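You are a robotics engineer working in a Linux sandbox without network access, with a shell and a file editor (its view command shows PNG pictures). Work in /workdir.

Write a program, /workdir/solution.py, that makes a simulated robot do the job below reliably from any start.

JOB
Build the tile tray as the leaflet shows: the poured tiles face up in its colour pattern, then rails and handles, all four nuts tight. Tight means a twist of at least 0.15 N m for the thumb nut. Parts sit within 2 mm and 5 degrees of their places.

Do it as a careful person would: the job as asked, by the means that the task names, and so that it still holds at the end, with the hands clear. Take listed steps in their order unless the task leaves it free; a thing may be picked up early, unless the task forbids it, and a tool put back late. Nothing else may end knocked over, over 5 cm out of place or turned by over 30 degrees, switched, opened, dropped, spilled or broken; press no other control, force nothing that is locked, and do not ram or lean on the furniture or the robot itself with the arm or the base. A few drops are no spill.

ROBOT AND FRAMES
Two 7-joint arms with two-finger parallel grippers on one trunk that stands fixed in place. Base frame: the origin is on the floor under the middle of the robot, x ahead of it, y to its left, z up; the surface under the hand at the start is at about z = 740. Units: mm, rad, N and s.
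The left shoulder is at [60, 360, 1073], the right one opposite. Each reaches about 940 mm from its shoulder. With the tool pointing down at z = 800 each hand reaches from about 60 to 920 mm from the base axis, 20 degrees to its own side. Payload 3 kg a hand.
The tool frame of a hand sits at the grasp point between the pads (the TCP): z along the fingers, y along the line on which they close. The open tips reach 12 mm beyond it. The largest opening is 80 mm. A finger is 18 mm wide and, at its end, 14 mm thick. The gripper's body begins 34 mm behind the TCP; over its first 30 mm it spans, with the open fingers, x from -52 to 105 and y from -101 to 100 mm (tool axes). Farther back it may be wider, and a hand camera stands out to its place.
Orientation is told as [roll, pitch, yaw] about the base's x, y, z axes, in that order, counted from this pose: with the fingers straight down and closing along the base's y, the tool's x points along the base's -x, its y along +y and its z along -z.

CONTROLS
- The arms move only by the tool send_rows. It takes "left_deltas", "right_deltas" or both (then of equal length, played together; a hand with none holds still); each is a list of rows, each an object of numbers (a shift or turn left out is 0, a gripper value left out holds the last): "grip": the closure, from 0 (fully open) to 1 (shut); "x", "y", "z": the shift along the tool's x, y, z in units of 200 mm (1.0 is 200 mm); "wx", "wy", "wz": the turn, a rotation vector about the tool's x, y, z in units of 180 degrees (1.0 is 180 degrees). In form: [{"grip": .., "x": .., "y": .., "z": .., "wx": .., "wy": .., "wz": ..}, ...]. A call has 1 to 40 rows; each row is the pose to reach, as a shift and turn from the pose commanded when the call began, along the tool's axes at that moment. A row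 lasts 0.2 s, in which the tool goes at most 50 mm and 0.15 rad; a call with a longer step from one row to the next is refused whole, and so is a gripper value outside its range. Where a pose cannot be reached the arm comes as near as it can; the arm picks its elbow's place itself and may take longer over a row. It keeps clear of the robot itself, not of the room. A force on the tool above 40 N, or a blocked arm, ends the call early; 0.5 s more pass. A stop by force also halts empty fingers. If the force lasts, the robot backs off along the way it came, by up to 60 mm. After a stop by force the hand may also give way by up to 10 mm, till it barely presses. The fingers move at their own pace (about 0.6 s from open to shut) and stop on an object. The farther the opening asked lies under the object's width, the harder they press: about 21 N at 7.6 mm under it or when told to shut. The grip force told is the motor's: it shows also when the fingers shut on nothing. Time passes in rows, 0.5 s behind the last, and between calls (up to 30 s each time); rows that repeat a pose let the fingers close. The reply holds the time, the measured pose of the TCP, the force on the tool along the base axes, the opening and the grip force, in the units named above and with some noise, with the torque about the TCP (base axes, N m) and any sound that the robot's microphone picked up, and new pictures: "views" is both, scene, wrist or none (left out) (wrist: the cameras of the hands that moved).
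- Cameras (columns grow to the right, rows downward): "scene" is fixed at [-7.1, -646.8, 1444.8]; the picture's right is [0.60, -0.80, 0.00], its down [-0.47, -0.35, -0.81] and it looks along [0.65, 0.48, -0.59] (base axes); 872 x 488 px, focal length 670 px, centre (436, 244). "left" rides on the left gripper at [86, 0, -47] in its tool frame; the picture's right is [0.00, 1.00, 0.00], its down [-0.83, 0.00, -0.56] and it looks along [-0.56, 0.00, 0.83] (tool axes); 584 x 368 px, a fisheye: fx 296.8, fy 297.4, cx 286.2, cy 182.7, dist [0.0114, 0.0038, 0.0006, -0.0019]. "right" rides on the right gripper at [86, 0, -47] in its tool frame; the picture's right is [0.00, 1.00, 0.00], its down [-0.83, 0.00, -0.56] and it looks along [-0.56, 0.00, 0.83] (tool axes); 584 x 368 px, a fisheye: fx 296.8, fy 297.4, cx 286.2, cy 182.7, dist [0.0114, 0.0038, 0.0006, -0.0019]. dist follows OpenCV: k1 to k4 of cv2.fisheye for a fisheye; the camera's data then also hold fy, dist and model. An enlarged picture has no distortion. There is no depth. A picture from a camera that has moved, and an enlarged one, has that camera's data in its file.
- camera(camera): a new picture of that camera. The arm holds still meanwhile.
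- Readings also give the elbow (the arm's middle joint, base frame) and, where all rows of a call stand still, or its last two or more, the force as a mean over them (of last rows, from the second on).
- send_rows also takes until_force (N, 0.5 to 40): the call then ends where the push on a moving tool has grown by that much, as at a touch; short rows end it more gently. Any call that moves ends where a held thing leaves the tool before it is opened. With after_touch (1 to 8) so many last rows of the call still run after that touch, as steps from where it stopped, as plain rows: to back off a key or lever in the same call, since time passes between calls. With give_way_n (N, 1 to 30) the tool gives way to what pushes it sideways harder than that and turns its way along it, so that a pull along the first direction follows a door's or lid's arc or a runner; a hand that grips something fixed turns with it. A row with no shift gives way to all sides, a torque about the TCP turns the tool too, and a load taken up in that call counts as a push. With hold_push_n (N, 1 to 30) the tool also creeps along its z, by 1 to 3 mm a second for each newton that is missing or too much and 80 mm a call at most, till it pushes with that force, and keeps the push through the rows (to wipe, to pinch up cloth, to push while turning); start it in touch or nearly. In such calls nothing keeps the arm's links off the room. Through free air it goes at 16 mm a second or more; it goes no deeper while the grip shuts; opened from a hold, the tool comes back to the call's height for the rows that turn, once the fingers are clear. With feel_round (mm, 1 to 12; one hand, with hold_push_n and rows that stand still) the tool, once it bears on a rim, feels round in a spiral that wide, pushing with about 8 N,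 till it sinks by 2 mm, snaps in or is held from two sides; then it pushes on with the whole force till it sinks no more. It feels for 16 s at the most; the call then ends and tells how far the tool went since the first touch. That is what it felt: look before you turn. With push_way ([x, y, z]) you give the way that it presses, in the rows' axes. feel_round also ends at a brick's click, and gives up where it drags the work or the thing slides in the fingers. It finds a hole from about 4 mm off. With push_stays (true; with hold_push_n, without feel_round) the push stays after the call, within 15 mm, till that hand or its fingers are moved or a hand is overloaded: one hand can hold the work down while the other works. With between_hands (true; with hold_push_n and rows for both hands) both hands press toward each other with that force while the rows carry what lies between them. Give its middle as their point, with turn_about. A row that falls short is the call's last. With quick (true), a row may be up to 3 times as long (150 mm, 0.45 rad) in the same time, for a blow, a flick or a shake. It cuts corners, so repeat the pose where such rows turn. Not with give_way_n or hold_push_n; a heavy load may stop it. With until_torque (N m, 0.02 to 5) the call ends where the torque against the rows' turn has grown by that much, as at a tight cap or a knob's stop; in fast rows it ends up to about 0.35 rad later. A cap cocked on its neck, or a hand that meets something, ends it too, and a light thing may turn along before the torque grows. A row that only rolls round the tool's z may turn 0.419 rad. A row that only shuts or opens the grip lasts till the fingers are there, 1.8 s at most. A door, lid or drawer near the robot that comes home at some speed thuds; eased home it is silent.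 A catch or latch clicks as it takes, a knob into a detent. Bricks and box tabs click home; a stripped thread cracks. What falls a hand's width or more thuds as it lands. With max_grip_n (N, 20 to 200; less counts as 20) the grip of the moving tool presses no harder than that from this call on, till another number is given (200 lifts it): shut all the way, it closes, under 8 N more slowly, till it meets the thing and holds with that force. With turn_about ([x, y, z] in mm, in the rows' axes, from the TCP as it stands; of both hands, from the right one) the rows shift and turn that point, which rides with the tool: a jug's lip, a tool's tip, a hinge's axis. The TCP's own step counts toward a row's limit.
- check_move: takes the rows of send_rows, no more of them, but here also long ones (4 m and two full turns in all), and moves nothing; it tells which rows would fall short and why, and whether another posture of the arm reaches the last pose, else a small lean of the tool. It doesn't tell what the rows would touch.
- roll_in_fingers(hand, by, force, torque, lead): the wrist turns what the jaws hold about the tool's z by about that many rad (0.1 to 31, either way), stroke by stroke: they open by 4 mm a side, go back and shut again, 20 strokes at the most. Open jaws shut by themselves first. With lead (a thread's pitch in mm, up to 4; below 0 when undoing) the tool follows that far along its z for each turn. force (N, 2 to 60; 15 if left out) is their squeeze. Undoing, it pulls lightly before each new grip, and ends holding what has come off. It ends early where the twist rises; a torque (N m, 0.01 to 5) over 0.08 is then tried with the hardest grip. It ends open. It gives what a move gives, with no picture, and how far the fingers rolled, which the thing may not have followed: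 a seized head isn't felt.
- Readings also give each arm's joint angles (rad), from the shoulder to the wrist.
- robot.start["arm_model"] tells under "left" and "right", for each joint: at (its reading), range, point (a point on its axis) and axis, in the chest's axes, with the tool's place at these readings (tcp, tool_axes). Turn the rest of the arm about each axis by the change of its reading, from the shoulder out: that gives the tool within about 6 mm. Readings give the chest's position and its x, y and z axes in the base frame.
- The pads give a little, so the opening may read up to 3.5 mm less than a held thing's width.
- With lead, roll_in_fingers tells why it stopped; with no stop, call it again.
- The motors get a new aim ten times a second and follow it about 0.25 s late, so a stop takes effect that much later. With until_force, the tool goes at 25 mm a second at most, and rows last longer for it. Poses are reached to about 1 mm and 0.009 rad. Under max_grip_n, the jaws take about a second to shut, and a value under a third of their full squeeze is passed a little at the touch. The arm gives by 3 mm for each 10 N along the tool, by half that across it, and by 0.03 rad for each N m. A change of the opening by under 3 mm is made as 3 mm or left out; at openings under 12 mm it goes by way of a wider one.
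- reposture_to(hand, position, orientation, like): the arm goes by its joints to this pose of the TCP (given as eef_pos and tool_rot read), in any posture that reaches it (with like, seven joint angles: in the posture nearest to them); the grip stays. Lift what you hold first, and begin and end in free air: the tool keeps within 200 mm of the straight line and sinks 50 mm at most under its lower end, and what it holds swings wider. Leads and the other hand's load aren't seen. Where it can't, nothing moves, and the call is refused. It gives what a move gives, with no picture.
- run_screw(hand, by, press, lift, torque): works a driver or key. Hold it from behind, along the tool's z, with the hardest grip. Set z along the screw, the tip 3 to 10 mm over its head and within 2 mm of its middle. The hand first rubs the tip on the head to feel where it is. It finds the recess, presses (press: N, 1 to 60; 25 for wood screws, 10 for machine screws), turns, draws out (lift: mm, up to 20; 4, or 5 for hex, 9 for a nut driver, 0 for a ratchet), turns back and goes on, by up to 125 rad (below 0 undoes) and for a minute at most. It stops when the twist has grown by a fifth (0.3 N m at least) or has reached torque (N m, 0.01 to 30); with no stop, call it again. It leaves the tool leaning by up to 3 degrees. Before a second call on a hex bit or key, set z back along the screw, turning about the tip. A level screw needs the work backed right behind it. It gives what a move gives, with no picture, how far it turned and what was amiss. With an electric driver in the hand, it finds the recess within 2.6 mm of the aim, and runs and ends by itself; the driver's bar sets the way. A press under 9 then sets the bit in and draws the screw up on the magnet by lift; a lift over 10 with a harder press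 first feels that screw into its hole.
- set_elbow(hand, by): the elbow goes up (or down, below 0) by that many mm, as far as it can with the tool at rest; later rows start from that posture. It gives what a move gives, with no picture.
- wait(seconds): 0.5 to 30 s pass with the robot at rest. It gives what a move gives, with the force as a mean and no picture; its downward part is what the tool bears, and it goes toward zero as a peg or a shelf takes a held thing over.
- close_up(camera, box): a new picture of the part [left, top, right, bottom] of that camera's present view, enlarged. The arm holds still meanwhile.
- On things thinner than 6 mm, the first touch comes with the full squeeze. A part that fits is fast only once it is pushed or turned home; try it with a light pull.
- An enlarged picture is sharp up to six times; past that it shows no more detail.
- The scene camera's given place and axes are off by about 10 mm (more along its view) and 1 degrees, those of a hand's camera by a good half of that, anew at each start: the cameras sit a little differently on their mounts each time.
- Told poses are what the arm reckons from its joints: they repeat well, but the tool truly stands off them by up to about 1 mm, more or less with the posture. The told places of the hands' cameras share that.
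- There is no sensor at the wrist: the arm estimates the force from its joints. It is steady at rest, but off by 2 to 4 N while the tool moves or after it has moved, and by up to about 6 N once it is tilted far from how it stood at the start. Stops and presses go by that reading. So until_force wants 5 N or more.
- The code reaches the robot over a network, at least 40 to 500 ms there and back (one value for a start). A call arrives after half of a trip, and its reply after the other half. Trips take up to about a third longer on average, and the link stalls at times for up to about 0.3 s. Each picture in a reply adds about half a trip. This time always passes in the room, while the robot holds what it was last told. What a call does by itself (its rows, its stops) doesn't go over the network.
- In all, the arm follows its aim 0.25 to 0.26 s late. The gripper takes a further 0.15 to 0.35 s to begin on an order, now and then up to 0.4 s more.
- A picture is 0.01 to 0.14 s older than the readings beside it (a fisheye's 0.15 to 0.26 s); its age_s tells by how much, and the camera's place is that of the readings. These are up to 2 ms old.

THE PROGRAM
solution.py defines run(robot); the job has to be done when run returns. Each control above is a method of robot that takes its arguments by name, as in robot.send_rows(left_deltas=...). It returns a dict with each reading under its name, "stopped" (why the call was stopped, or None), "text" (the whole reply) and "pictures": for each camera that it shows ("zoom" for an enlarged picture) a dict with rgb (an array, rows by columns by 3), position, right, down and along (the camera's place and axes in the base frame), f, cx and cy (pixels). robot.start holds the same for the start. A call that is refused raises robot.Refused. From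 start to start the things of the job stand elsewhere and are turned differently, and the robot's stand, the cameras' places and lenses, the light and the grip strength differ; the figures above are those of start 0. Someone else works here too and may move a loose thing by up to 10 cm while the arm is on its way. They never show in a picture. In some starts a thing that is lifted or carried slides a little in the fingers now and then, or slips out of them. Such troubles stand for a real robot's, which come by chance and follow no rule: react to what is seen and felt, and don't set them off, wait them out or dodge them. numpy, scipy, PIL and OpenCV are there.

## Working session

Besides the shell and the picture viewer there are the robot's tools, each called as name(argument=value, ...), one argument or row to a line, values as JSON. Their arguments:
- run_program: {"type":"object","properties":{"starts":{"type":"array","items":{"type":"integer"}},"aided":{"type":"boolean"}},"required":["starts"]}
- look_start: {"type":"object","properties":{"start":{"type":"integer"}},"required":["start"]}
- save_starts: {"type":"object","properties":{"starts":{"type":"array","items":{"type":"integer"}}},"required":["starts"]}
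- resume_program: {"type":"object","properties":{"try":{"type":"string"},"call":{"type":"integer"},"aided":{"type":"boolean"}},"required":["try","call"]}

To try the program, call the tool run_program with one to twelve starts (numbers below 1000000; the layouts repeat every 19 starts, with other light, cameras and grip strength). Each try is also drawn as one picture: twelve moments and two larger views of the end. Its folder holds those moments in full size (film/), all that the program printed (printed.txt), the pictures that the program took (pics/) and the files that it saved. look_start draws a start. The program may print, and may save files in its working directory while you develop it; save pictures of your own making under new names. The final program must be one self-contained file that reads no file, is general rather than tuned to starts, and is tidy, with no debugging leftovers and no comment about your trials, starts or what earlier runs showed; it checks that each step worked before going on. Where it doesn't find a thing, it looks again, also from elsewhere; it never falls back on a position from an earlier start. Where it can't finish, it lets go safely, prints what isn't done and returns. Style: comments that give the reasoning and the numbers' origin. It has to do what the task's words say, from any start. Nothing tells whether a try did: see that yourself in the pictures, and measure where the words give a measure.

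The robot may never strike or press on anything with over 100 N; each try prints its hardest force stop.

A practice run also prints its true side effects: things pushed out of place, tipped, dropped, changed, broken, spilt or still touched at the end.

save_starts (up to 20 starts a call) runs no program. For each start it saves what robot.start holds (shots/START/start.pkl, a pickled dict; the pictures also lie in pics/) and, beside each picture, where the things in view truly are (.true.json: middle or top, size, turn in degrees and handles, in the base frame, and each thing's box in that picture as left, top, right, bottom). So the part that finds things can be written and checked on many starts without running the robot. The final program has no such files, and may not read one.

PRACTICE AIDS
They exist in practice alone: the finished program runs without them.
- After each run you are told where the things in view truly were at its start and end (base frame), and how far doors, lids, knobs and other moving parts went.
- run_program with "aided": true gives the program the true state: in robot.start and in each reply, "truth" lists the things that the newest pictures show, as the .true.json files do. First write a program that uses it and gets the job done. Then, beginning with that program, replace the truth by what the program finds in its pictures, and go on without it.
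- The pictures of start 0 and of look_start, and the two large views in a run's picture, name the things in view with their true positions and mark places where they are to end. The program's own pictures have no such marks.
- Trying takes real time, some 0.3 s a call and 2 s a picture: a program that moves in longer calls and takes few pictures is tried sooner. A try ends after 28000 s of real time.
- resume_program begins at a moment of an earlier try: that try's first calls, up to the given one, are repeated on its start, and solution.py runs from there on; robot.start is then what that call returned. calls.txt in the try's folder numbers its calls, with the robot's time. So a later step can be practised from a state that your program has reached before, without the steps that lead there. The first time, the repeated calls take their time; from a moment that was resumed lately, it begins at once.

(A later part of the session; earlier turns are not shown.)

```bash
cd /workdir && cat src/d_table.py
```

```text
# ----------------------------------------------------------------------------
# Finding things
# ----------------------------------------------------------------------------

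def ringed(z, length, width, x=0.0, y=0.0, ring=7.0, share=1.0):
    """A top face, and with a negative weight the band round it."""
    inner, outer = length * width, (length + 2 * ring) * (width + 2 * ring)
    against = 0.5 / (outer - inner)
    return [(z, rectangle(length, width, x, y), share * (1 + against * inner)),
            (z, rectangle(length + 2 * ring, width + 2 * ring, x, y), -share * against * outer)]


# What a thing looks like from above: (height, outline, weight) patches, and the yaws to try (degrees).
TEMPLATES = {
    "tray": (ringed(FLOOR, 258, 204, ring=12), range(0, 180, 4)),
    "leaflet": ([(0, rectangle(410, 20, 0, 12), 1.0), (0, rectangle(410, 14, 0, -9), -0.7),
                 (0, rectangle(14, 12, -224, 2), -0.3), (0, rectangle(14, 12, 224, 2), -0.3)], range(-136, -43, 2)),
    "rail": (ringed(RAIL_HEIGHT, 258, 18, ring=9), range(0, 180, 2)),
    "handle": (ringed(HANDLE_HEIGHT, 100, 18, share=0.5) + ringed(HANDLE_FOOT, 42, 18, 81, share=0.25)
               + ringed(HANDLE_FOOT, 42, 18, -81, share=0.25), range(0, 180, 3)),
    "nut": (ringed(NUT_HEIGHT - 1, 17, 17, ring=9), [0]),
    **{colour: (ringed(TILE_HEIGHT, TILE_WIDTH, TILE_WIDTH), range(0, 90, 6)) for colour in COLOURS},
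    "fallen rail": (ringed(BAR_WIDTH, 258, 16, ring=9), range(0, 180, 2)),
    "fallen handle": (ringed(BAR_WIDTH - 1, 100, 5, 0, 31, 12, 0.5) + ringed(BAR_WIDTH - 1, 44, 4, 80, 0, 12, 0.25)
                      + ringed(BAR_WIDTH - 1, 44, 4, -80, 0, 12, 0.25), range(0, 360, 2)),
    # From afar these pass for upright nuts: a close-up tells them apart.
    "fallen nut": (ringed(NUT_WIDTH - 2, 12, 12), []),
    "upturned nut": (ringed(NUT_HEIGHT - 1, 17, 17), []),
}
# The materials that speak for a thing: its own first, then those that blur and glare turn it into.
MARKS = {
    "tray": {"wood": 1, "walnut": 1, "orange": 1, "white": 0.6, "magenta": 0.8, "teal": 0.8, "purple": 0.8},
    "leaflet": {"white": 1},
    "rail": {"walnut": 1, "white": 0.6, "wood": 0.6},
    "handle": {"strap": 1, "white": 0.5},
    "nut": {"brass": 1, "wood": 0.6, "orange": 0.5},
    "orange": {"orange": 1, "wood": 0.8, "walnut": 0.5, "white": 0.3},
    **{colour: {colour: 1, "white": 0.3} for colour in ("magenta", "teal", "purple")},
}
CELL = 3.0     # mm, of the plans in which templates are matched
RANGE = 640.0  # farther off, a fisheye's pixel covers over 2 mm and the view is too flat


@lru_cache(maxsize=None)
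def kernels(kind, degrees):
    """A template turned by a yaw, as one correlation kernel for each height."""
    patches = TEMPLATES[kind][0]
    turned = [outline @ turn((0, 0, np.radians(degrees)))[:2, :2].T / CELL for _, outline, _ in patches]
    half = np.ceil(np.abs(np.vstack(turned)).max(0)).astype(int) + 1
    layers = {}
    for (z, _, weight), outline in zip(patches, turned):
        fine = np.zeros((2 * half[::-1] + 1) * 4, np.float32)
        cv2.fillConvexPoly(fine, np.round((outline + half + 0.5) * 4 - 0.5).astype(np.int32), 1)
        patch = cv2.resize(fine, None, fx=0.25, fy=0.25, interpolation=cv2.INTER_AREA)
        layers[z] = layers.get(z, 0) + patch * (weight / patch.sum())
    return layers


def plan(views, masks, low, high, z):
    """The mean of the views' masks, drawn from above at one height. NaN marks hidden pixels."""
    x, y = np.meshgrid(np.arange(low[0], high[0], CELL), np.arange(low[1], high[1], CELL))
    total, count = np.zeros((2, *x.shape), np.float32)
    for view, mask in zip(views, masks):
        pixels = view.project(np.stack([x, y, np.full_like(x, z)], -1)).astype(np.float32)
        values = cv2.remap(mask.astype(np.float32), pixels[..., 0], pixels[..., 1], cv2.INTER_LINEAR)
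        seen = view.shows(pixels) & ~np.isnan(values)
        total += np.where(seen, values, 0)
        count += seen
    return total / np.maximum(count, 1)


def matches(views, masks, kind, least):
    """Poses on the table at which a thing's template scores at least so much, the best first."""
    patches, yaws = TEMPLATES[kind]
    spots = np.vstack([view.on_level(np.argwhere(mask[::3, ::3] > 0.55)[:, ::-1] * 3, TABLE_Z + patches[0][0])
                       for view, mask in zip(views, masks)])[:, :2]
    if len(spots) < 4 or not yaws:
        return []
    low, high = spots.min(0) - 30, spots.max(0) + 30
    plans = {z: plan(views, masks, low, high, TABLE_Z + z) for z in kernels(kind, 0)}
    if plans[patches[0][0]].sum() * CELL ** 2 < least * cv2.contourArea(patches[0][1].astype(np.float32)):
        return []
    best, best_yaw = np.zeros((2, *plans[patches[0][0]].shape))
    for yaw in yaws:
        score = sum(cv2.filter2D(plans[z], -1, kernel, borderType=cv2.BORDER_CONSTANT)
                    for z, kernel in kernels(kind, yaw).items())
        best_yaw[score > best] = yaw
        best = np.maximum(best, score)
    peaks = np.argwhere((best >= least) & (best == ndimage.maximum_filter(best, 7)))
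    return [level(*(low + CELL * peak[::-1]), TABLE_Z, np.radians(best_yaw[tuple(peak)]))
            for peak in sorted(peaks, key=lambda peak: -best[tuple(peak)])[:12]]


@lru_cache(maxsize=None)
def face_points(kind):
    """Points spread over a thing's top faces."""
    steps = np.linspace(-0.8, 0.8, 5)
    return np.array([[*(outline.mean(0) + (outline[2] - outline.mean(0)) * (a, b)), z]
                     for z, outline, weight in TEMPLATES[kind][0] if weight > 0 for a in steps for b in steps])


def marked(view, kind):
    """For each pixel how much it speaks for a kind of thing."""
    return np.array([MARKS[part_of(kind)].get(name, 0.0) for name in PALETTE], np.float32)[view.materials]


def rail_kind(view, thing, around):
    """Which way a rail lies: its outline hardly tells, but a hole on top is a third as bright as the wood at most."""
    darkest = []
    for end in (-1, 1):
        spots = apply(thing.pose, (np.mgrid[-20:5, -4:5, :1].reshape(3, -1).T + (STUD_X, 0, RAIL_HEIGHT)) * (end, 1, 1))
        pixels, depth = view.project(spots), cast([*around, *view.hand], view.eye, unit(spots - view.eye))[0]
        if view.shows(pixels).all() and (depth > np.linalg.norm(spots - view.eye, axis=1)).all():
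            red = view.colours(pixels[None])[0, :, 0]
            darkest.append(np.percentile(red, 6) / np.median(red))
    note('  hole', '/'.join('%.2f' % x for x in darkest) or '-')  # dbg
    return thing.kind if not darkest else "rail" if min(darkest) < 0.65 else "fallen rail"


def nut_lie(view, thing):
    """A nut's kind and pose by the middle of its top: there an upturned one has its dark hole, and a
    fallen one flutes along its axis, with slopes over 0.0055 where a cap's shading stays under 0.004."""
    spots = np.mgrid[-7:7.1:0.25, -7:7.1:0.25, :1].T[0]
    radius = np.linalg.norm(spots, axis=-1)
    pixels = view.project(apply(thing.pose, spots + UP * CORNERS[thing.kind][:, 2].max()))
    light = np.log(view.colours(pixels)[..., 1] + DARK)
    dy, dx = np.gradient(ndimage.gaussian_filter(light, 1) - ndimage.gaussian_filter(light, 3))
    flutes = np.mean((dx + 1j * dy)[radius < 4.5] ** 2)  # squared, the slopes on both flanks add up
    note('  lie', np.median(light[radius < 2.5]) - np.percentile(light[abs(radius - 6) < 1], 25), 100 * abs(flutes) ** 0.5)  # dbg
    if np.median(light[radius < 2.5]) < np.percentile(light[abs(radius - 6) < 1], 25) - 0.35:
        return "upturned nut", thing.pose
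    if abs(flutes) > 0.0047 ** 2:
        return "fallen nut", thing.pose @ level(0, 0, 0, wrap(np.angle(flutes) / 2 + np.pi / 2, np.pi))
    return "nut", thing.pose


class Thing:
    """Something that lies level on the table, or else `on_top` of other things."""

    def __init__(self, kind, pose, on_top=False):
        self.kind, self.pose, self.on_top = kind, pose, on_top

    @property
    def body(self):
        return SHAPES[self.kind], self.pose

    @property
    def corners(self):
        return apply(self.pose, CORNERS[self.kind])

    @property
    def points(self):
        return np.vstack([self.corners, apply(self.pose, face_points(self.kind))])


class Relief:
    """The height of some bodies over each mm of the table, grown sideways by a margin."""

    LOW, SIZE = np.array([100, -1000]), np.array([1200, 2000])

    def __init__(self, bodies, margin):
        self.heights = np.full(self.SIZE, TABLE_Z, np.float32)
        for shape, pose in bodies:
            for solid in shape:
                corners = apply(pose, solid.corners)[:, :2]
                (x0, y0), (x1, y1) = self.cells(corners.min(0) - margin), self.cells(corners.max(0) + margin) + 1
                tops = solid.top(pose, np.mgrid[x0:x1, y0:y1].reshape(2, -1).T + self.LOW, margin)
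                patch = self.heights[x0:x1, y0:y1]
                np.maximum(patch, tops.reshape(patch.shape), out=patch)

    def fill(self, height):
        np.maximum(self.heights, TABLE_Z + height, out=self.heights)

    def cells(self, points):
        return np.clip(np.round(points[..., :2] - self.LOW).astype(int), 0, self.SIZE - 1)

    def under(self, points):
        cells = self.cells(points)
        return self.heights[cells[..., 0], cells[..., 1]]

    def clearance(self, points):
        """How far these points could still sink."""
        return float((points[..., 2] - self.under(points)).min())


class Table:
    """What is known to stand on the table, kept up to date from pictures."""

    def __init__(self):
        self.outline = self.tray = self.leaflet = None
        self.loose, self.in_hand = [], []
        self.built = []  # the tray's filled places

    def bodies(self, *without):
        things = [thing for thing in (self.tray, self.leaflet, *self.loose) if thing and thing not in without]
        return ([thing.body for thing in things]
                + [(SHAPES[place.kind], self.tray.pose @ place.pose) for place in self.built if place not in without])

    def assembly(self, *without):
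        """The tray with what is mounted on it, as one shape."""
        return assembly(tuple(place for place in self.built if place not in without))

    def relief(self, margin, *without):
        relief = Relief(self.bodies(*without), margin)
        if self.outline is not None:  # the wall stands right behind the table
            relief.heights[int(self.outline[:, 0].max() + 10 - Relief.LOW[0]):] = 2000
        return relief

    def inside(self, spots):
        """How far inside the table's edge these spots lie."""
        inward = unit(np.roll(self.outline, -1, 0) - self.outline)[:, ::-1] * [-1, 1]
        return (np.asarray(spots)[..., :2] @ inward.T - (self.outline * inward).sum(1)).min(-1)

    def missing(self):
        """The kinds of which fewer are known than the kit has."""
        known = self.loose + self.in_hand + self.built
        return Counter(place.kind for place in PLACES) - Counter(part_of(part.kind) for part in known)

    def expected(self, view, bodies):
        """The material that every third pixel should show; "paper" also stands for all beyond
        the table, and "robot" for all that is too far off to judge."""
        width, height = view.size
        pixels = np.stack(np.meshgrid(np.arange(1, width + 2, 3), np.arange(1, height + 2, 3)), -1)
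        materials = cast([*bodies, *view.hand], view.eye, view.rays(pixels).reshape(-1, 3))[1] // 2
        materials = materials.reshape(pixels.shape[:2])
        if self.outline is not None:
            spots = view.on_level(pixels, TABLE_Z + 8)
            materials[(materials == 0) & (self.inside(spots) < -8)] = MATERIAL["paper"]
            materials[np.linalg.norm(spots - view.eye, axis=-1) > RANGE] = MATERIAL["robot"]
        return materials

    @staticmethod
    def enlarged(view, coarse, grow=1):
        """A mask made from `expected`, grown by some of its cells and brought to the picture's size."""
        coarse = ndimage.maximum_filter(coarse, 2 * grow + 1)
        return coarse.repeat(3, 0).repeat(3, 1)[:view.size[1], :view.size[0]]

    def unexplained(self, view, kind, expected):
        """For each pixel how much it speaks for a thing of this kind that isn't known yet.
        On the bare table all of the kind's marks count, on other things only its own material."""
        own = MATERIAL[next(iter(MARKS[part_of(kind)]))]
        mask = np.where(self.enlarged(view, (expected != 0) & (expected != MATERIAL["paper"])),
                        view.materials == own, marked(view, kind))
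        mask *= ~self.enlarged(view, (expected == own) | (expected == MATERIAL["paper"]))
        return np.where(self.enlarged(view, expected == MATERIAL["robot"]), np.nan, mask)

    def find_outline(self, views):
        """The table's edge: the hull of the largest green patch."""
        self.outline, low, high = None, np.array([200, -1000]), np.array([1300, 1000])
        masks = [np.where(self.enlarged(view, self.expected(view, []) != 0), np.nan, view.materials == 0)
                 for view in views]
        green = cv2.morphologyEx((plan(views, masks, low, high, TABLE_Z) > 0.6).astype(np.uint8),
                                 cv2.MORPH_OPEN, np.ones((7, 7), np.uint8))
        patches, count = ndimage.label(green)
        if count:
            cells = np.argwhere(patches == 1 + np.bincount(patches[patches > 0] - 1).argmax())[:, ::-1]
            self.outline = low + CELL * cv2.convexHull(cells.astype(np.int32))[:, 0]

    def find_large(self, views, kind):
        """The tray or the leaflet: the best match whose edges some view bears out."""
        masks = [self.unexplained(view, kind, self.expected(view, [])) for view in views]
        for pose in matches(views, masks, kind, 0.4):
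            if self.inside(pose[:3, 3]) > 80:  # else it is the wall behind the table
                shape = self.assembly() if kind == "tray" else SHAPES[kind]
                fits = [fit(view, shape, pose, spans=(14, 8, 4, 2)) for view in views]
                found = [support * len(Outline(view, shape, pose, [])) for view, (pose, support) in zip(views, fits)]
                pose, support = fits[np.argmax(found)]
                if support > 0.5:
                    return Thing(kind, pose)
        return None

    @staticmethod
    def sight(view, thing, around):
        """The share of a thing's top that a view should show, and how much that part looks like it."""
        points = apply(thing.pose, face_points(thing.kind))
        pixels, distances = view.project(points), np.linalg.norm(points - view.eye, axis=1)
        depth = cast([*around, thing.body, *view.hand], view.eye, unit(points - view.eye))[0]
        shown = view.shows(pixels, 4) & (depth > distances - 4) & (distances < RANGE)
        if not shown.any():
            return 0.0, 0.0
        columns, rows = pixels[shown].round().astype(int).T
        return shown.mean(), marked(view, thing.kind)[rows, columns].mean()

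    def best_view(self, views, thing):
        """The nearest view with all of a thing in its frame and most of it unhidden, if any."""
        around, best, highest = self.bodies(thing), None, 0
        for view in views:
            shown = self.sight(view, thing, around)[0] * view.shows(view.project(thing.corners), 6).all()
            worth = shown / np.linalg.norm(view.eye - thing.pose[:3, 3])
            if shown > 0.7 and worth > highest:
                best, highest = view, worth
        return best

    def confirm(self, view, thing, spans, freedom=ON_TABLE, also=()):
        """Refits a thing; tells whether edges and colour bear it out there."""
        around = self.bodies(thing)
        pose, support = fit(view, *thing.body, around, ON_TOP if thing.on_top else freedom, spans, also)
        shown, likeness = self.sight(view, Thing(thing.kind, pose), around)
        note('    confirm', thing.kind, pose[:3, 3], tilt_of(pose), support, shown, likeness) if thing.on_top else 0  # dbg
        # A nut's flanks mirror the table, teal is close to its green, and a fallen handle has
        # many edges between black and black: their outlines are faint.
        least = {"nut": 0.25, "teal": 0.4, "handle": 0.45}.get(part_of(thing.kind), 0.55)
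        if part_of(thing.kind) == "nut" and likeness > (0.65 if thing in self.loose else 0.9):
            least = 0  # brass can only be a nut, even if it lies in a way that has another outline
        # On the tray's many colours it takes more likeness to be sure. Beyond 45 degrees another face is up.
        if shown < 0.3 or likeness < (0.65 if thing.on_top else 0.4) or support < least or tilt_of(pose) > np.pi / 4:
            return False
        thing.pose = pose
        return True

    def observe(self, views):
        """Follows the loose parts that the views show, drops those that are gone and adds new ones."""
        for thing in list(self.loose):
            view = self.best_view(views, thing)
            if view is None:
                sights = [self.sight(view, thing, self.bodies(thing)) for view in views]
                gone = any(shown > 0.35 and likeness < 0.25 for shown, likeness in sights)
            else:
                gone = not self.confirm(view, thing, (5, 2))
            if gone:
                self.loose.remove(thing)
        self.discover(views)

    def discover(self, views):
        for kind in filter(lambda kind: part_of(kind) in self.missing(), TEMPLATES):
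            expected = [self.expected(view, self.bodies()) for view in views]
            masks = [self.unexplained(view, kind, materials) for view, materials in zip(views, expected)]
            for pose in matches(views, masks, kind, 0.35):
                if part_of(kind) in self.missing():
                    self.add(views, Thing(kind, pose))
            # The views disagree on where a part lies that has fallen on other things.
            for view, mask in zip(views, masks):
                for pose in matches([view], [mask], kind, 0.35) if part_of(kind) in self.missing() else ():
                    if part_of(kind) in self.missing():
                        any(self.add(views, thing) for thing in (Thing(kind, pose), *self.lifted(view, Thing(kind, pose))))

    def lifted(self, view, thing):
        """A match assumes the table's height. These lie on the same line of sight, on top of other things."""
        relief, top = self.relief(0), apply(thing.pose, UP * TEMPLATES[thing.kind][0][0][0])
        for height in range(6, 45, 6):
            pose = shifted(thing.pose, (view.eye - top) * height / (view.eye - top)[2])
            ground = relief.under(apply(pose, face_points(thing.kind))) - TABLE_Z
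            if np.percentile(ground, 40) - 3 < height < ground.max() + 3:
                yield Thing(thing.kind, pose, on_top=True)

    def add(self, views, thing):
        """Takes up a matched thing if a fit bears it out, there is room for it and it is none of the known ones."""
        view = self.best_view(views, thing)
        also = [other for other in views if other is not view and thing.on_top]
        if view is None or not self.confirm(view, thing, (14, 7, 3, 2) if thing.on_top else (9, 4, 2), also=also):
            return False
        rays = unit(apply(thing.pose, face_points(thing.kind)) - view.eye)
        alike = [body for body in self.bodies() for kind, shape in SHAPES.items()
                 if body[0] is shape and part_of(kind) == part_of(thing.kind)]
        if np.isfinite(cast(alike, view.eye, rays)[0]).mean() > 0.4:
            return True
        underside = apply(thing.pose, face_points(thing.kind) * (1, 1, 0))
        if not thing.on_top and (self.relief(0).under(underside) > TABLE_Z + 3).mean() > 0.1:
            return False
        self.loose.append(thing)
        return True
```

```bash
cd /workdir && cat src/e_arm.py
```

```text
# ----------------------------------------------------------------------------
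# The arms
# ----------------------------------------------------------------------------

# The hand camera in the tool's frame as the robot's description gives it.
MOUNT = frame((86, 0, -47), np.array([[0, 1, 0], [-0.8268, 0, -0.5624], [-0.5624, 0, 0.8268]]).T)
OPEN = 80.0
HOME_JOINTS = [-0.3, 0.18, 0.0, 1.84, 0.0, 1.13, -0.3]  # of either arm at home, with its elbow straight up


class Mishap(Exception):
    """A step went wrong in a way that looking again may mend."""


class Unfinished(Exception):
    """The job can't go on."""


class Arm:
    def __init__(self, robot, readings, name):
        self.robot, self.readings, self.name = robot, readings, name
        self.side = 1 if name == "left" else -1
        self.shoulder = np.array([60.0, 360.0 * self.side, 1073.0])
        self.mount = MOUNT
        self.lens = robot.start["pictures"][name]
        # Out of the other arm's way, and far enough out that the elbow stays ahead of the shoulder.
        self.home = upright((640, 540 * self.side, 1070))
        self.thing = self.held = None  # the part in the fingers, and its pose in the tool's frame
        self.green = View(self.lens, self.pose, MOUNT, self.gap).table_colour()
        self.forget_aim()

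    def call(self, control, **arguments):
        try:
            reply = getattr(self.robot, control)(**arguments)
        except self.robot.Refused as refusal:
            raise Mishap(f"{control} was refused: {refusal}") from refusal
        self.readings.update(reply)
        return reply

    @property
    def pose(self):
        axes = Rotation.from_euler("xyz", self.readings[self.name + "_tool_rot"]).as_matrix() @ DOWN
        return frame(self.readings[self.name + "_eef_pos"], axes)

    @property
    def gap(self):
        return float(self.readings[self.name + "_finger_gap"])

    @property
    def joints(self):
        return self.readings[self.name + "_joint angles"]

    @property
    def swing(self):
        """The third joint's angle: it creeps up on long ways, and the joints' ranges are lost to it."""
        return abs(self.joints[2])

    def holds(self, width):
        """Whether the shut fingers have something of this width between them. The pads give by up to 3.5 mm."""
        return max(width - 4.5, 1) < self.gap < width + 2.5

    # -- what the arm can reach

    def azimuth(self, position):
        return np.arctan2(position[1] - self.shoulder[1], position[0] - self.shoulder[0])

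    def yaw_middle(self, position):
        """The yaw that puts the last joint in the middle of its range."""
        return self.azimuth(position) - self.side * np.pi / 4

    def coordinates(self, pose):
        """Position, lean (a level rotation vector) and yaw, counted as the last joint turns:
        a straight line in these never takes that joint through its stop."""
        axis = np.cross(-UP, pose[:3, 2])
        lean = unit(axis) * np.arctan2(np.linalg.norm(axis), -pose[2, 2])
        # With that joint near a stop, the half-turn beyond the stop still counts as that side.
        middle = self.yaw_middle(pose[:3, 3]) + 0.2 * self.side * (self.joints[6] + np.pi / 4)
        yaw = middle + wrap(yaw_of(turn(-lean) @ pose[:3, :3] @ DOWN) - middle)
        return np.array([*pose[:3, 3], *lean[:2], yaw])

    @staticmethod
    def pose_at(coordinates):
        return frame(coordinates[:3], turn((*coordinates[3:5], 0)) @ turn((0, 0, coordinates[5])) @ DOWN)

    def spare_reach(self, positions, way=-UP):
        """How many mm the arm could still stretch with its fingers pointing that way. By arm_model the
        wrist lies 207 mm behind the TCP, 88 mm off the tool's axis and at most 719 mm from the shoulder."""
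        offset = self.shoulder - (positions - 207 * way)
        along = offset @ way
        return 719 - np.hypot(along, np.sqrt(np.abs((offset ** 2).sum(-1) - along ** 2)) - 88)

    def twist(self, pose):
        return abs(self.coordinates(pose)[5] - self.yaw_middle(pose[:3, 3]))

    def reaches(self, pose):
        """The last joint turns 2.86 rad either way; the elbow's swing uses up to 0.35 of that."""
        return 6 < self.spare_reach(pose[:3, 3], pose[:3, 2]) < 500 and self.twist(pose) < 2.5

    # -- moving

    def forget_aim(self):
        """Rows count from the commanded pose, which no reading tells. Each free move lands about
        0.4 mm and 3 mrad off it at random, so a running mean of the landings finds it."""
        self.aim, self.landings = self.pose, 1

    def path(self, start, stations, step):
        """Poses through the stations, at most `step` mm and 0.14 rad apart."""
        poses, here = [], self.coordinates(start)
        for station in stations:
            there = self.coordinates(station)
            change = there - here
            count = max(np.linalg.norm(change[:3]) / step, np.linalg.norm(change[3:]) / 0.14, 1)
            poses += [self.pose_at(here + change * share) for share in np.linspace(0, 1, int(np.ceil(count)) + 1)[1:]]
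            here = there
        return poses

    def rows(self, poses, gap=None):
        back, rows = inverse(self.aim), []
        for pose in poses:
            step = back @ pose
            values = [*step[:3, 3] / 200, *turn_of(step[:3, :3]) / np.pi]
            rows.append(dict(zip(("x", "y", "z", "wx", "wy", "wz"), map(float, values))))
            if gap is not None:
                rows[-1]["grip"] = float(np.clip(1 - gap / OPEN, 0, 1))
        return rows

    def send(self, stations, step, gap=None, **options):
        """Goes through the stations; tells why it was stopped early, or None."""
        poses = self.path(self.aim, stations, step)
        for first in range(0, len(poses), 40):
            batch = poses[first:first + 40]
            stopped = self.call("send_rows", **{self.name + "_deltas": self.rows(batch, gap)}, **options)["stopped"]
            if stopped:
                self.forget_aim()
                return stopped
            self.aim = batch[-1]
        return None

    def move(self, *stations, step=45.0, gap=None):
        """A move through free air."""
        stopped = self.send(stations, step, gap)
        if stopped:
            raise Mishap(stopped)
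        miss = inverse(self.aim) @ self.pose
        miss = np.concatenate([miss[:3, 3], turn_of(miss[:3, :3])])
        if np.linalg.norm(miss[:3]) > 6 or np.linalg.norm(miss[3:]) > 0.05:
            self.forget_aim()
            raise Mishap(f"the {self.name} arm fell short")
        self.landings += 1
        self.aim = nudged(self.aim, miss / min(self.landings, 6))

    def feel(self, goal, step, force):
        """A slow move that ends at a touch; tells whether there was one."""
        stopped = self.send([goal], step, until_force=force)
        if stopped and "force" not in stopped:
            raise Mishap(stopped)
        return bool(stopped)

    def way_out(self, tool):
        """Stations that lead from a bar in the other hand: straight back, then to the arm's own side.
        The hands pass each other without turning."""
        back = tool @ frame((0, 0, -60))
        return [back, back, shifted(back, (0, 200 * self.side, 60))]

    def straighten(self):
        """Brings the elbow back up; the arm has to be at home. A shoulder that has swung through the
        vertical only finds back by way of a spot nearer to the robot. A refusal merely costs reach."""
        nearer = [shifted(self.home, (-180, -50 * self.side, 0))] if self.joints[1] < 0 else []
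        with suppress(Mishap):
            for pose in (*nearer, self.home):
                self.call("reposture_to", hand=self.name, position=pose[:3, 3].tolist(), orientation=[0, 0, 0],
                          like=HOME_JOINTS)
        self.forget_aim()

    def set_gap(self, gap):
        self.call("send_rows", **{self.name + "_deltas": [{"grip": float(np.clip(1 - gap / OPEN, 0, 1))}]})

    # -- looking

    def view(self, picture):
        view = View(picture, self.pose, self.mount, self.gap, self.green)
        if self.thing:
            self.thing.pose = view.tool @ self.held
        return view

    def look(self):
        """The camera's whole picture, in which a held part counts as part of the hand."""
        view = self.view(self.call("camera", camera=self.name)["pictures"][self.name])
        if self.thing:
            view.hand.append((masking_shape(self.thing.kind), self.thing.pose))
        return view

    def zoom(self, points):
        """An enlarged picture that shows these points."""
        lens = self.view(self.lens)
        pixels = lens.project(points)
        low, high = np.maximum(pixels.min(0) - 4, 0), np.minimum(pixels.max(0) + 4, lens.size)
        if (high - low).min() < 20:
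            low, high = np.zeros(2), lens.size
        box = [int(value) for value in (*low, *high)]
        return self.view(self.call("close_up", camera=self.name, box=box)["pictures"]["zoom"])

    def vantage(self, point, distance, swing=0.0, pitch=0.25, aside=0.0):
        """A tool pose whose camera looks at a point, `swing` off the line from the shoulder.
        Where that is out of reach it looks more flatly, and so from nearer to the robot."""
        for flatter in np.arange(0, 0.8, 0.08):
            tool = upright((0, 0, 0), self.azimuth(point) + swing * (1 - flatter), pitch - flatter)
            camera = tool @ self.mount
            tool = shifted(tool, point - apply(camera, (aside, 0, distance)))
            if self.spare_reach(tool[:3, 3], tool[:3, 2]) > 15:
                break
        return tool
```

```bash
cd /workdir && cat src/f_plan.py
```

```text
# ----------------------------------------------------------------------------
# Choosing grips and spots
# ----------------------------------------------------------------------------

# width:    between the pads
# tips:     the fingertips' height over the part's underside
# offsets:  of a grip from the part's middle toward the camera. Only the first is used for mounting:
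#           it brings a bar's nearer hole under the camera.
# symmetry: in how many yaws the part looks the same
# entry:    the underside's height over its seat where it first meets a ridge or a stud
# drop:     from how high over its seat it still falls into place
Handling = namedtuple("Handling", "width tips offsets symmetry entry drop")
HANDLING = {
    "rail": Handling(17.7, 6.0, (50, 25, 0, -25, -50, 80, -80, 105, -105), 2, STUD_TOP - FLOOR, 8.0),
    "handle": Handling(17.8, 26.0, (28, 0, -28, 40, -40), 2, STUD_TOP - FLOOR - RAIL_HEIGHT, 4.0),
    "nut": Handling(20.8, 5.0, (0,), 12, STUD_TOP - FLOOR - RAIL_HEIGHT - HANDLE_FOOT, 2.0),
    # A fallen bar is gripped near an end, which leaves room for the other hand.
    "fallen rail": Handling(RAIL_HEIGHT, 6.0, (66, 25, 0, -25, -66, 100, -100), 2, None, None),
    "fallen handle": Handling(HANDLE_FOOT, 4.0, (84,), 1, None, None),
    "fallen nut": Handling(20.8, 5.0, (0,), 1, None, None),
    "upturned nut": Handling(20.8, 5.0, (0,), 12, None, None),
    # The tips can't pass a tile's neighbours, so it falls the last 7 mm between the ridges' chamfers.
    **dict.fromkeys(COLOURS, Handling(TILE_WIDTH, 2.2, (0, 12, -12, 20, -20), 4, 6.0, 7.2)),
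}
TAKING = {"rail": 66, "handle": 40}  # where the other hand then grips: the hands' bodies stay 20 mm apart
# At the table a hand can lean by 0.75 rad with its camera up and by 0.45 rad with it down. That swing
# tips a nut onto its next face: off its cap it takes 1.1 rad, off its flank 0.6 rad.
TUMBLE = 1.2
TUMBLED = {"upturned nut": "fallen nut", "fallen nut": "nut"}
SLACKS = (8, 5, 3)  # mm between each open finger and a part, the roomiest first

# tool: where the hand grips; pose: the part's, chosen among its symmetries to face the hand
Grip = namedtuple("Grip", "cost arm thing pose tool opening")
# The part is to end within reach of one of the takers, and off the reserved bodies' ground.
Move = namedtuple("Move", "grip takers reserved")
# The shut fingertips press on the thing's top at `tool` and slide it by `shift`.
Drag = namedtuple("Drag", "cost arm thing tool shift")


@lru_cache(maxsize=None)
def hand_points(gap):
    """The hand's underside in the tool's frame. The fingers flare from 14 to 26 mm; the body and
    the camera are drawn 3 to 5 mm oversize. At 7 mm apart, no stud slips between the points."""
    profile = ((0, TIP), (5, TIP), (10, TIP), (14.3, TIP), (18, -8), (22, -14), (26, -20))
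    fingers = [(x, side * (gap / 2 + out), z) for side in (-1, 1) for x in np.linspace(-9, 9, 5) for out, z in profile]
    body = [(x, y, -31) for x in range(-56, 113, 7) for y in range(-105, 106, 7) if x < 45 or abs(y) <= 35]
    # A leaning hand overhangs with its sides.
    sides = [(x, y, z) for x, y, _ in body if x in (-56, 112) or abs(y) == 105 for z in range(-42, -90, -11)]
    return np.array(fingers + body + sides)


def symmetric(kind, pose):
    count = HANDLING[kind].symmetry if kind in HANDLING else 2
    return [pose @ level(0, 0, 0, 2 * np.pi * number / count) for number in range(count)]


@lru_cache(maxsize=None)
def grip_poses(kind, for_mounting):
    """(cost, tool pose in the part's frame) pairs. Leaning gains reach and lifts the hand's body
    off a neighbour, but such a grip only serves to move a part to a better spot."""
    handling, poses = HANDLING[kind], []
    if kind in TUMBLED and for_mounting:  # the tips reach 3 mm past the nut's middle
        middle = level(0, 0, CORNERS[kind][:, 2].max() / 2 + 2)
        return [(0.0, middle @ upright((0, 0, 0), yaw, pitch) @ frame((0, 0, 3 - TIP)))
                for yaw, pitch in ((0, 0.74), (np.pi, -0.39))]
    pitches, rolls, offsets = [0.0], [0.0], handling.offsets[:1]
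    if not for_mounting:
        pitches, offsets = [0.0, 0.2, -0.2, 0.36, -0.36, 0.5, -0.5, 0.65], handling.offsets
        rolls = [0.0, 0.18, -0.18, 0.33, -0.33] if is_bar(kind) else rolls
    for offset, pitch, roll in itertools.product(offsets, pitches, rolls):
        axes = turn((0, pitch, 0)) @ turn((roll, 0, 0)) @ DOWN
        lowest = 9 * abs(np.sin(pitch)) + 28 * abs(np.sin(roll))  # a tip's corner under the tips' middle
        tips = np.array([-offset, 0, max(handling.tips, lowest + 2)])
        cost = 2 * abs(pitch) + 4 * abs(roll) + (offset / CORNERS[kind][:, 0].max()) ** 2
        poses.append((cost, frame(tips - TIP * axes[:, 2], axes)))
    if not for_mounting:  # a shallow grip, as for a tile that has fallen between the ridges
        poses.append((2.0, frame((-offsets[0], 0, CORNERS[kind][:, 2].max() - 2.2 + TIP), DOWN)))
    if handling.symmetry == 1:  # its other end is the mirror image
        poses += [(cost, level(0, 0, 0, np.pi) @ pose) for cost, pose in poses]
    return poses


def as_held(kind, pose, tool):
    """The part's pose in the tool's frame once the pads have centred it and turned it square."""
    found = inverse(tool) @ pose
    if kind == "handle" and abs(found[1, 2]) > 0.1:  # held by the edges of its thin top, it keeps a roll
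        return found
    pitch = np.arctan2(found[0, 2], -found[2, 2])
    axes = turn((0, -pitch, 0)) @ DOWN @ turn((0, 0, np.pi * (found[1, 1] < 0)))
    return frame(found[:3, 3] * (1, 0, 1), axes)


class Planner:
    """Weighs grips and spots against reach and the room that the hand needs."""

    def __init__(self, table, arms):
        self.table, self.arms = table, arms
        self.trying = None  # the tool pose at which a hand is at work
        self.failed = []    # those at which something went wrong

    def strain(self, arm, tool):
        """The cost of a tool pose: infinite out of reach, higher near the limits or after a failure."""
        if not arm.reaches(tool):
            return np.inf
        repeats = sum(np.abs(tool - other).max() < 8 and np.abs(tool - other)[:3, :3].max() < 0.1 for other in self.failed)
        return max(0, 1 - arm.spare_reach(tool[:3, 3], tool[:3, 2]) / 40) + max(0, arm.twist(tool) - 1.6) + repeats

    def effort(self, arm, tool):
        """The cost of going to a tool pose from where the arm is."""
        change = arm.coordinates(tool) - arm.coordinates(arm.aim)
        return self.strain(arm, tool) + np.linalg.norm(change[:3]) / 1000 + abs(change[5]) / 10

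    def opening(self, relief, tool, width):
        """The roomiest opening with which the hand can come straight down to a pose, if any."""
        gaps = (round(width + 2 * slack) for slack in SLACKS)
        return next((gap for gap in gaps if relief.clearance(apply(tool, hand_points(gap))) > 0), None)

    def grips(self, thing, for_mounting, relief):
        width = HANDLING[thing.kind].width
        for pose, (cost, grip) in itertools.product(symmetric(thing.kind, thing.pose), grip_poses(thing.kind, for_mounting)):
            tool = pose @ grip
            opening = self.opening(relief, tool, width)
            for arm in self.arms if opening else ():
                total = cost + self.strain(arm, tool) + (width + 2 * SLACKS[0] - opening) / 10
                if total < np.inf:
                    yield Grip(total, arm, thing, pose, tool, opening)

    def best_grip(self, thing, *without):
        """The best of a thing's upright grips, if any."""
        return min(self.grips(thing, True, self.table.relief(2, thing, *without)), key=lambda grip: grip.cost, default=None)

    @staticmethod
    def drop(relief, kind, tool):
        """How far over its seat a part has to be let go so that the opening fingers touch nothing."""
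        return max(0.5 - relief.clearance(apply(tool, hand_points(round(HANDLING[kind].width + 8)))), 1.0)

    def seat(self, arm, held, place, relief, leeway=0.0):
        """The best of a place's symmetric poses for a part held like this, as (cost, pose)."""
        options = [(np.inf, None)]
        for pose in symmetric(place.kind, self.table.tray.pose @ place.pose):
            tool = pose @ inverse(held)
            if self.drop(relief, place.kind, tool) <= HANDLING[place.kind].drop + leeway:
                options.append((self.strain(arm, tool) + 0.1 * arm.twist(tool), pose))
        return min(options, key=lambda option: option[0])

    def mounting_grip(self, place):
        """The best grip that takes a part to this place in one go, if any."""
        options = []
        for thing in self.table.loose:
            if thing.kind == place.kind:
                relief = self.table.relief(2, thing)
                for grip in self.grips(thing, True, relief):
                    cost, _ = self.seat(grip.arm, as_held(place.kind, grip.pose, grip.tool), place, relief)
                    options.append(grip._replace(cost=grip.cost + cost + apart(grip.tool, grip.arm.aim) / 1000))
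        return min((grip for grip in options if grip.cost < np.inf), key=lambda grip: grip.cost, default=None)

    def meeting(self, giver, taker):
        """How two hands pass on a fallen bar, each leaning by 45 degrees to its own side and with its
        camera turned away from the other: the giver's tool pose, the upright part's pose in that
        tool's frame, and the taker's tool pose in the part's frame."""
        kind, righting = FALLEN[giver.thing.kind]
        relief, options = self.table.relief(12), []
        for lying in symmetric(giver.thing.kind, giver.held):
            held = max(symmetric(kind, lying @ righting), key=lambda pose: pose[0, 0])
            taking = frame((-TAKING[kind], 0, HANDLING[kind].tips + TIP), DOWN)
            for x, y, yaw in itertools.product(range(480, 760, 20), range(-240, 241, 40), (0, np.pi)):
                giving = frame((x, y, TABLE_Z), turn((-giver.side * np.pi / 4, 0, 0))) @ upright((0, 0, 0), yaw)
                tools, corners = [giving, giving @ held @ taking], apply(giving @ held, CORNERS[kind])
                if tools[1][1, 2] * taker.side < 0 and self.table.inside(corners).min() > 20:
                    height = 15 - relief.clearance(np.vstack([corners, *(apply(tool, hand_points(OPEN)) for tool in tools)]))
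                    strain = sum(self.strain(arm, raised(tool, height)) for arm, tool in zip((giver, taker), tools))
                    options.append((strain + height / 40 + abs(y) / 400, raised(giving, height), held, taking))
        cost, *best = min(options, key=lambda option: option[0])
        if cost == np.inf:
            raise Mishap("there is no room for the hands to meet")
        return best

    def resting_poses(self, thing, takers, reserved):
        """Poses on the bare table with room for the fingers, within the takers' reach, the best first."""
        heights = Relief([*self.table.bodies(thing), *reserved], 0)
        # A hand's body passes over all that is under 45 mm high, and needs 115 mm beside the rest.
        room, headroom = (cv2.distanceTransform((heights.heights < TABLE_Z + z).astype(np.uint8), cv2.DIST_L2, 5)
                          for z in (1, 45))
        spots = np.mgrid[300:900:20, -700:700:20, :1].reshape(3, -1).T + UP * TABLE_Z
        spots = spots[np.max([arm.spare_reach(spots) for arm in takers], 0) > 25]
        half_length, half_width = CORNERS[thing.kind].max(0)[:2]
        spine = np.linspace(-1, 1, 13)[:, None] * [half_length - half_width, 0, 0]
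        options = []
        for yaw in np.arange(-6, 6) * np.pi / 6:
            points = spots[:, None] + spine @ turn((0, 0, yaw)).T
            x, y = np.moveaxis(heights.cells(points), -1, 0)
            spare = np.minimum(room[x, y], self.table.inside(points)).min(1) - 1.42 * half_width
            costs = (np.linalg.norm(spots - thing.pose[:3, 3], axis=1) / 400 + np.maximum(30 - spare, 0) / 10
                     + np.maximum(115 - headroom[x, y].min(1), 0) / 20 + 0.1 * abs(wrap(yaw - yaw_of(thing.pose))))
            options += [(cost, *spot, yaw) for cost, spot in zip(costs[spare > 8], spots[spare > 8])]
        poses = (level(*option[1:]) for option in sorted(options)[:1500])
        if thing.kind in FALLEN:  # there has to be a grip that sets it upright
            relief = self.table.relief(2, thing)
            return (pose for pose in poses if any(self.grips(Thing(thing.kind, pose), True, relief)))
        return poses

    def rest(self, arm, held, poses, relief, width):
        """The first of the poses in which an arm can set down a part held like this, if any."""
        tools = ((pose, pose @ inverse(held)) for pose in poses)
        return next((pose for pose, tool in tools if self.strain(arm, tool) < 0.8 and self.opening(relief, tool, width)), None)

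    def move(self, things, takers, reserved):
        """The best way to take one of the things to a free spot, if any."""
        grips = sorted((grip for thing in things for grip in self.grips(thing, False, self.table.relief(2, thing))),
                       key=lambda grip: grip.cost + 0.3 * (grip.arm not in takers))
        for grip in grips[:12]:
            kind, poses = grip.thing.kind, self.resting_poses(grip.thing, takers, reserved)
            if self.rest(grip.arm, as_held(kind, grip.pose, grip.tool), poses, self.table.relief(2, grip.thing),
                         HANDLING[kind].width) is not None:
                return Move(grip, takers, reserved)
        return None

    def fingertip(self, thing, shift, relief):
        """The best way to slide a thing with the shut fingertips, if any. To gain reach they may lean,
        and press up to halfway from the top's middle to its nearer edge."""
        face, options = TEMPLATES[thing.kind][0][0][1], []
        top, half_width = apply(thing.pose, (*face.mean(0), CORNERS[thing.kind][:, 2].max())), np.ptp(face[:, 1]) / 2
        for arm, lean, yaw in itertools.product(self.arms, np.arange(0, 0.95, 0.05), np.arange(24) * np.pi / 12):
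            outward = unit((top - arm.shoulder) * (1, 1, 0))
            axes = turn(np.cross(outward, UP) * lean) @ turn((0, 0, yaw)) @ DOWN
            tips = np.insert(rectangle(18, 28), 2, TIP, 1) @ axes.T
            lowest = tips[tips[:, 2] < tips[:, 2].min() + 0.3].mean(0)
            tool = frame(top - outward * half_width * min(lean, 0.5) - lowest, axes)
            cost = 2 * lean + self.strain(arm, tool)
            if cost < np.inf:
                options.append(Drag(cost + self.strain(arm, shifted(tool, shift)), arm, thing, tool, shift))
        way = np.linspace(0, 1, 9)[:, None, None] * shift
        return next((drag for drag in sorted(options, key=lambda drag: drag.cost)
                     if drag.cost < np.inf and relief.clearance(apply(drag.tool, hand_points(0)) + way) > 0), None)

    def drag(self, thing):
        """A way to slide a thing over the bare table to where it can be gripped, or at least nearer, if any."""
        relief, options = self.table.relief(2, thing), []
        border = min(self.table.inside(thing.points).min() - 1, 10)  # to be kept from the table's edge

        def reach(pose):
            return min(max(arm.spare_reach(pose[:3, 3]) for arm in self.arms), 40)

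        for angle in yaw_of(thing.pose) + np.arange(16) * np.pi / 8:
            for distance in range(10, 130, 10):
                shift = distance * np.array([np.cos(angle), np.sin(angle), 0])
                goal = Thing(thing.kind, shifted(thing.pose, shift))
                if relief.clearance(goal.points) < -1.5 or self.table.inside(goal.points).min() < border:
                    break
                if distance % 30 == 0:
                    gain = reach(goal.pose) - reach(thing.pose)
                    cost = min((grip.cost for grip in self.grips(goal, False, relief)), default=np.inf)
                    if cost < np.inf or gain > 15:
                        options.append((min(cost, 6 - gain / 50) + distance / 150, shift))
        drags = (self.fingertip(thing, shift, relief) for _, shift in sorted(options, key=lambda option: option[0]))
        return next(filter(None, drags), None)

    def freeing_move(self, things, takers, reserved=()):
        """A move of one of the things, or else of a part that is in the way of the best grips on them,
        or else a drag, or else a move of any neighbour."""
        return (self.move(things, takers, reserved)
                or self.clearing_move(self.hindrances(things), reserved)
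                or next(filter(None, map(self.drag, things)), None)
                or self.clearing_move(self.neighbours(things), reserved))

    def hindrances(self, things):
        """For each of the best grips on the things: its spot, and the loose parts that are in its way."""
        relief = self.table.relief(2, *self.table.loose)
        grips = [grip for thing in things for grip in self.grips(thing, False, relief)]
        for grip in sorted(grips, key=lambda grip: grip.cost)[:6]:
            hand = apply(grip.tool, hand_points(round(HANDLING[grip.thing.kind].width + 2 * SLACKS[-1])))
            yield grip.tool, [other for other in self.table.loose
                              if other is not grip.thing and Relief([other.body], 2).clearance(hand) <= 0]

    def neighbours(self, things):
        for thing in things:
            yield thing.pose, [other for other in self.table.loose if other is not thing
                               and np.linalg.norm(other.points - thing.pose[:3, 3], axis=1).min() < 130]

    def clearing_move(self, cases, reserved):
        """A move that takes one of some parts away from a spot, for the first of the cases that has one."""
        for spot, parts in cases:
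            ground = [prism(circle(280), 0, 5, "robot")], level(*spot[:2, 3], TABLE_Z)
            if move := self.move(parts, self.arms, [*reserved, ground]):
                return move
        return None

    def takers(self, place):
        """The arms that reach a place."""
        return [arm for arm in self.arms if arm.spare_reach(apply(self.table.tray.pose, place[1:4])) > 10]

    def leaflet_distance(self, points):
        local = apply(inverse(self.table.leaflet.pose), points)[..., :2]
        return np.linalg.norm(np.maximum(np.abs(local - (0, 97)) - (210, 97), 0), axis=-1)

    def workable(self, places):
        """Whether some arm reaches each of the places, with room to turn the hand beside the leaflet:
        it sweeps 115 mm, and at its height the sheet has leant back by 30 mm."""
        points = apply(self.table.tray.pose, [place[1:4] for place in places])
        return all(self.takers(place) for place in places) and self.leaflet_distance(points).min() > 92

    def tray_grips(self):
        """Grips for sliding the tray: on an end rail, or on the handle over it."""
        relief, tray = self.table.relief(0), self.table.tray
        for end, along, yaw, pitch in itertools.product((-1, 1), (0, 35, -35), (0.5, -0.5), (0, 0.2, -0.2, 0.36, -0.36)):
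            top = relief.under(apply(tray.pose, (end * STUD_X, along, 0))) - TABLE_Z
            pose = tray.pose @ level(end * STUD_X, along, 0, yaw * np.pi)
            axes = turn((0, pitch, 0)) @ DOWN
            tool = pose @ frame(UP * (top - 7 + 9 * abs(np.sin(pitch))) - TIP * axes[:, 2], axes)
            opening = self.opening(relief, tool, 19)
            for arm in self.arms if opening else ():
                cost = self.strain(arm, tool) + 2 * abs(pitch) + abs(along) / 100
                if cost < np.inf:
                    yield Grip(cost, arm, tray, tray.pose, tool, opening)

    def tray_move(self, places):
        """Where to slide the tray so that these places can be worked: (grip, goal, parts in the way)."""
        table, tray = self.table, self.table.tray.pose
        goals = np.array([level(x, y, TABLE_Z, yaw_of(tray) + change) for x in range(440, 800, 12)
                          for y in range(-200, 201, 20) for change in np.linspace(-0.4, 0.4, 5)])

        def carried(points):
            return np.einsum("gij,pj->gpi", goals[:, :3, :3], points) + goals[:, None, :3, 3]

        points = carried([place[1:4] for place in places])
        reached = np.array([arm.spare_reach(points) > 25 for arm in self.arms])
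        # A place costs a change of hands unless an arm that reaches it also reaches parts of its kind.
        shares = np.array([[np.mean([arm.spare_reach(thing.pose[:3, 3]) > 0 for thing in table.loose
                                     if thing.kind == place.kind] or [0]) for place in places] for arm in self.arms])
        costs = (1 - (reached * shares[:, None]).max(0)).sum(1) + np.linalg.norm(goals[:, :3, 3] - tray[:3, 3], axis=1) / 100
        costs += np.abs(wrap(np.arctan2(goals[:, 1, 0], goals[:, 0, 0]) - yaw_of(tray)))
        good = (reached.any(0).all(1) & (self.leaflet_distance(points).min(1) > 108)
                & (table.inside(carried(CORNERS["tray"][:4])).min(1) > 15))
        options = []
        for cost, goal in sorted(zip(costs[good], goals[good]), key=lambda option: option[0])[:400]:
            in_the_way = [thing for thing in table.loose if swept(tray, goal, thing.points)]
            options.append((cost + 1.5 * len(in_the_way), goal, in_the_way))
        grips = sorted(self.tray_grips(), key=lambda grip: grip.cost)
        for _, goal, in_the_way in sorted(options, key=lambda option: option[0]):
            for grip in grips:
                if self.strain(grip.arm, goal @ inverse(tray) @ grip.tool) < 0.8:
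                    return grip, goal, in_the_way
        raise Unfinished("there is no spot for the tray within reach")


def between(start, goal, count=5):
    """Level poses from one to the other."""
    change = wrap(yaw_of(goal) - yaw_of(start))
    return [level(*(start + (goal - start) * share)[:3, 3], yaw_of(start) + change * share)
            for share in np.linspace(0, 1, count)]


def swept(start, goal, points):
    """Whether the sliding tray would come within 18 mm of these points (and nearer than it is now)."""
    gaps = [(np.abs(apply(inverse(pose), points)[:, :2]) - CORNERS["tray"].max(0)[:2]).max(1).min()
            for pose in between(start, goal)]
    return min(gaps) < min(18, gaps[0] - 2)
```

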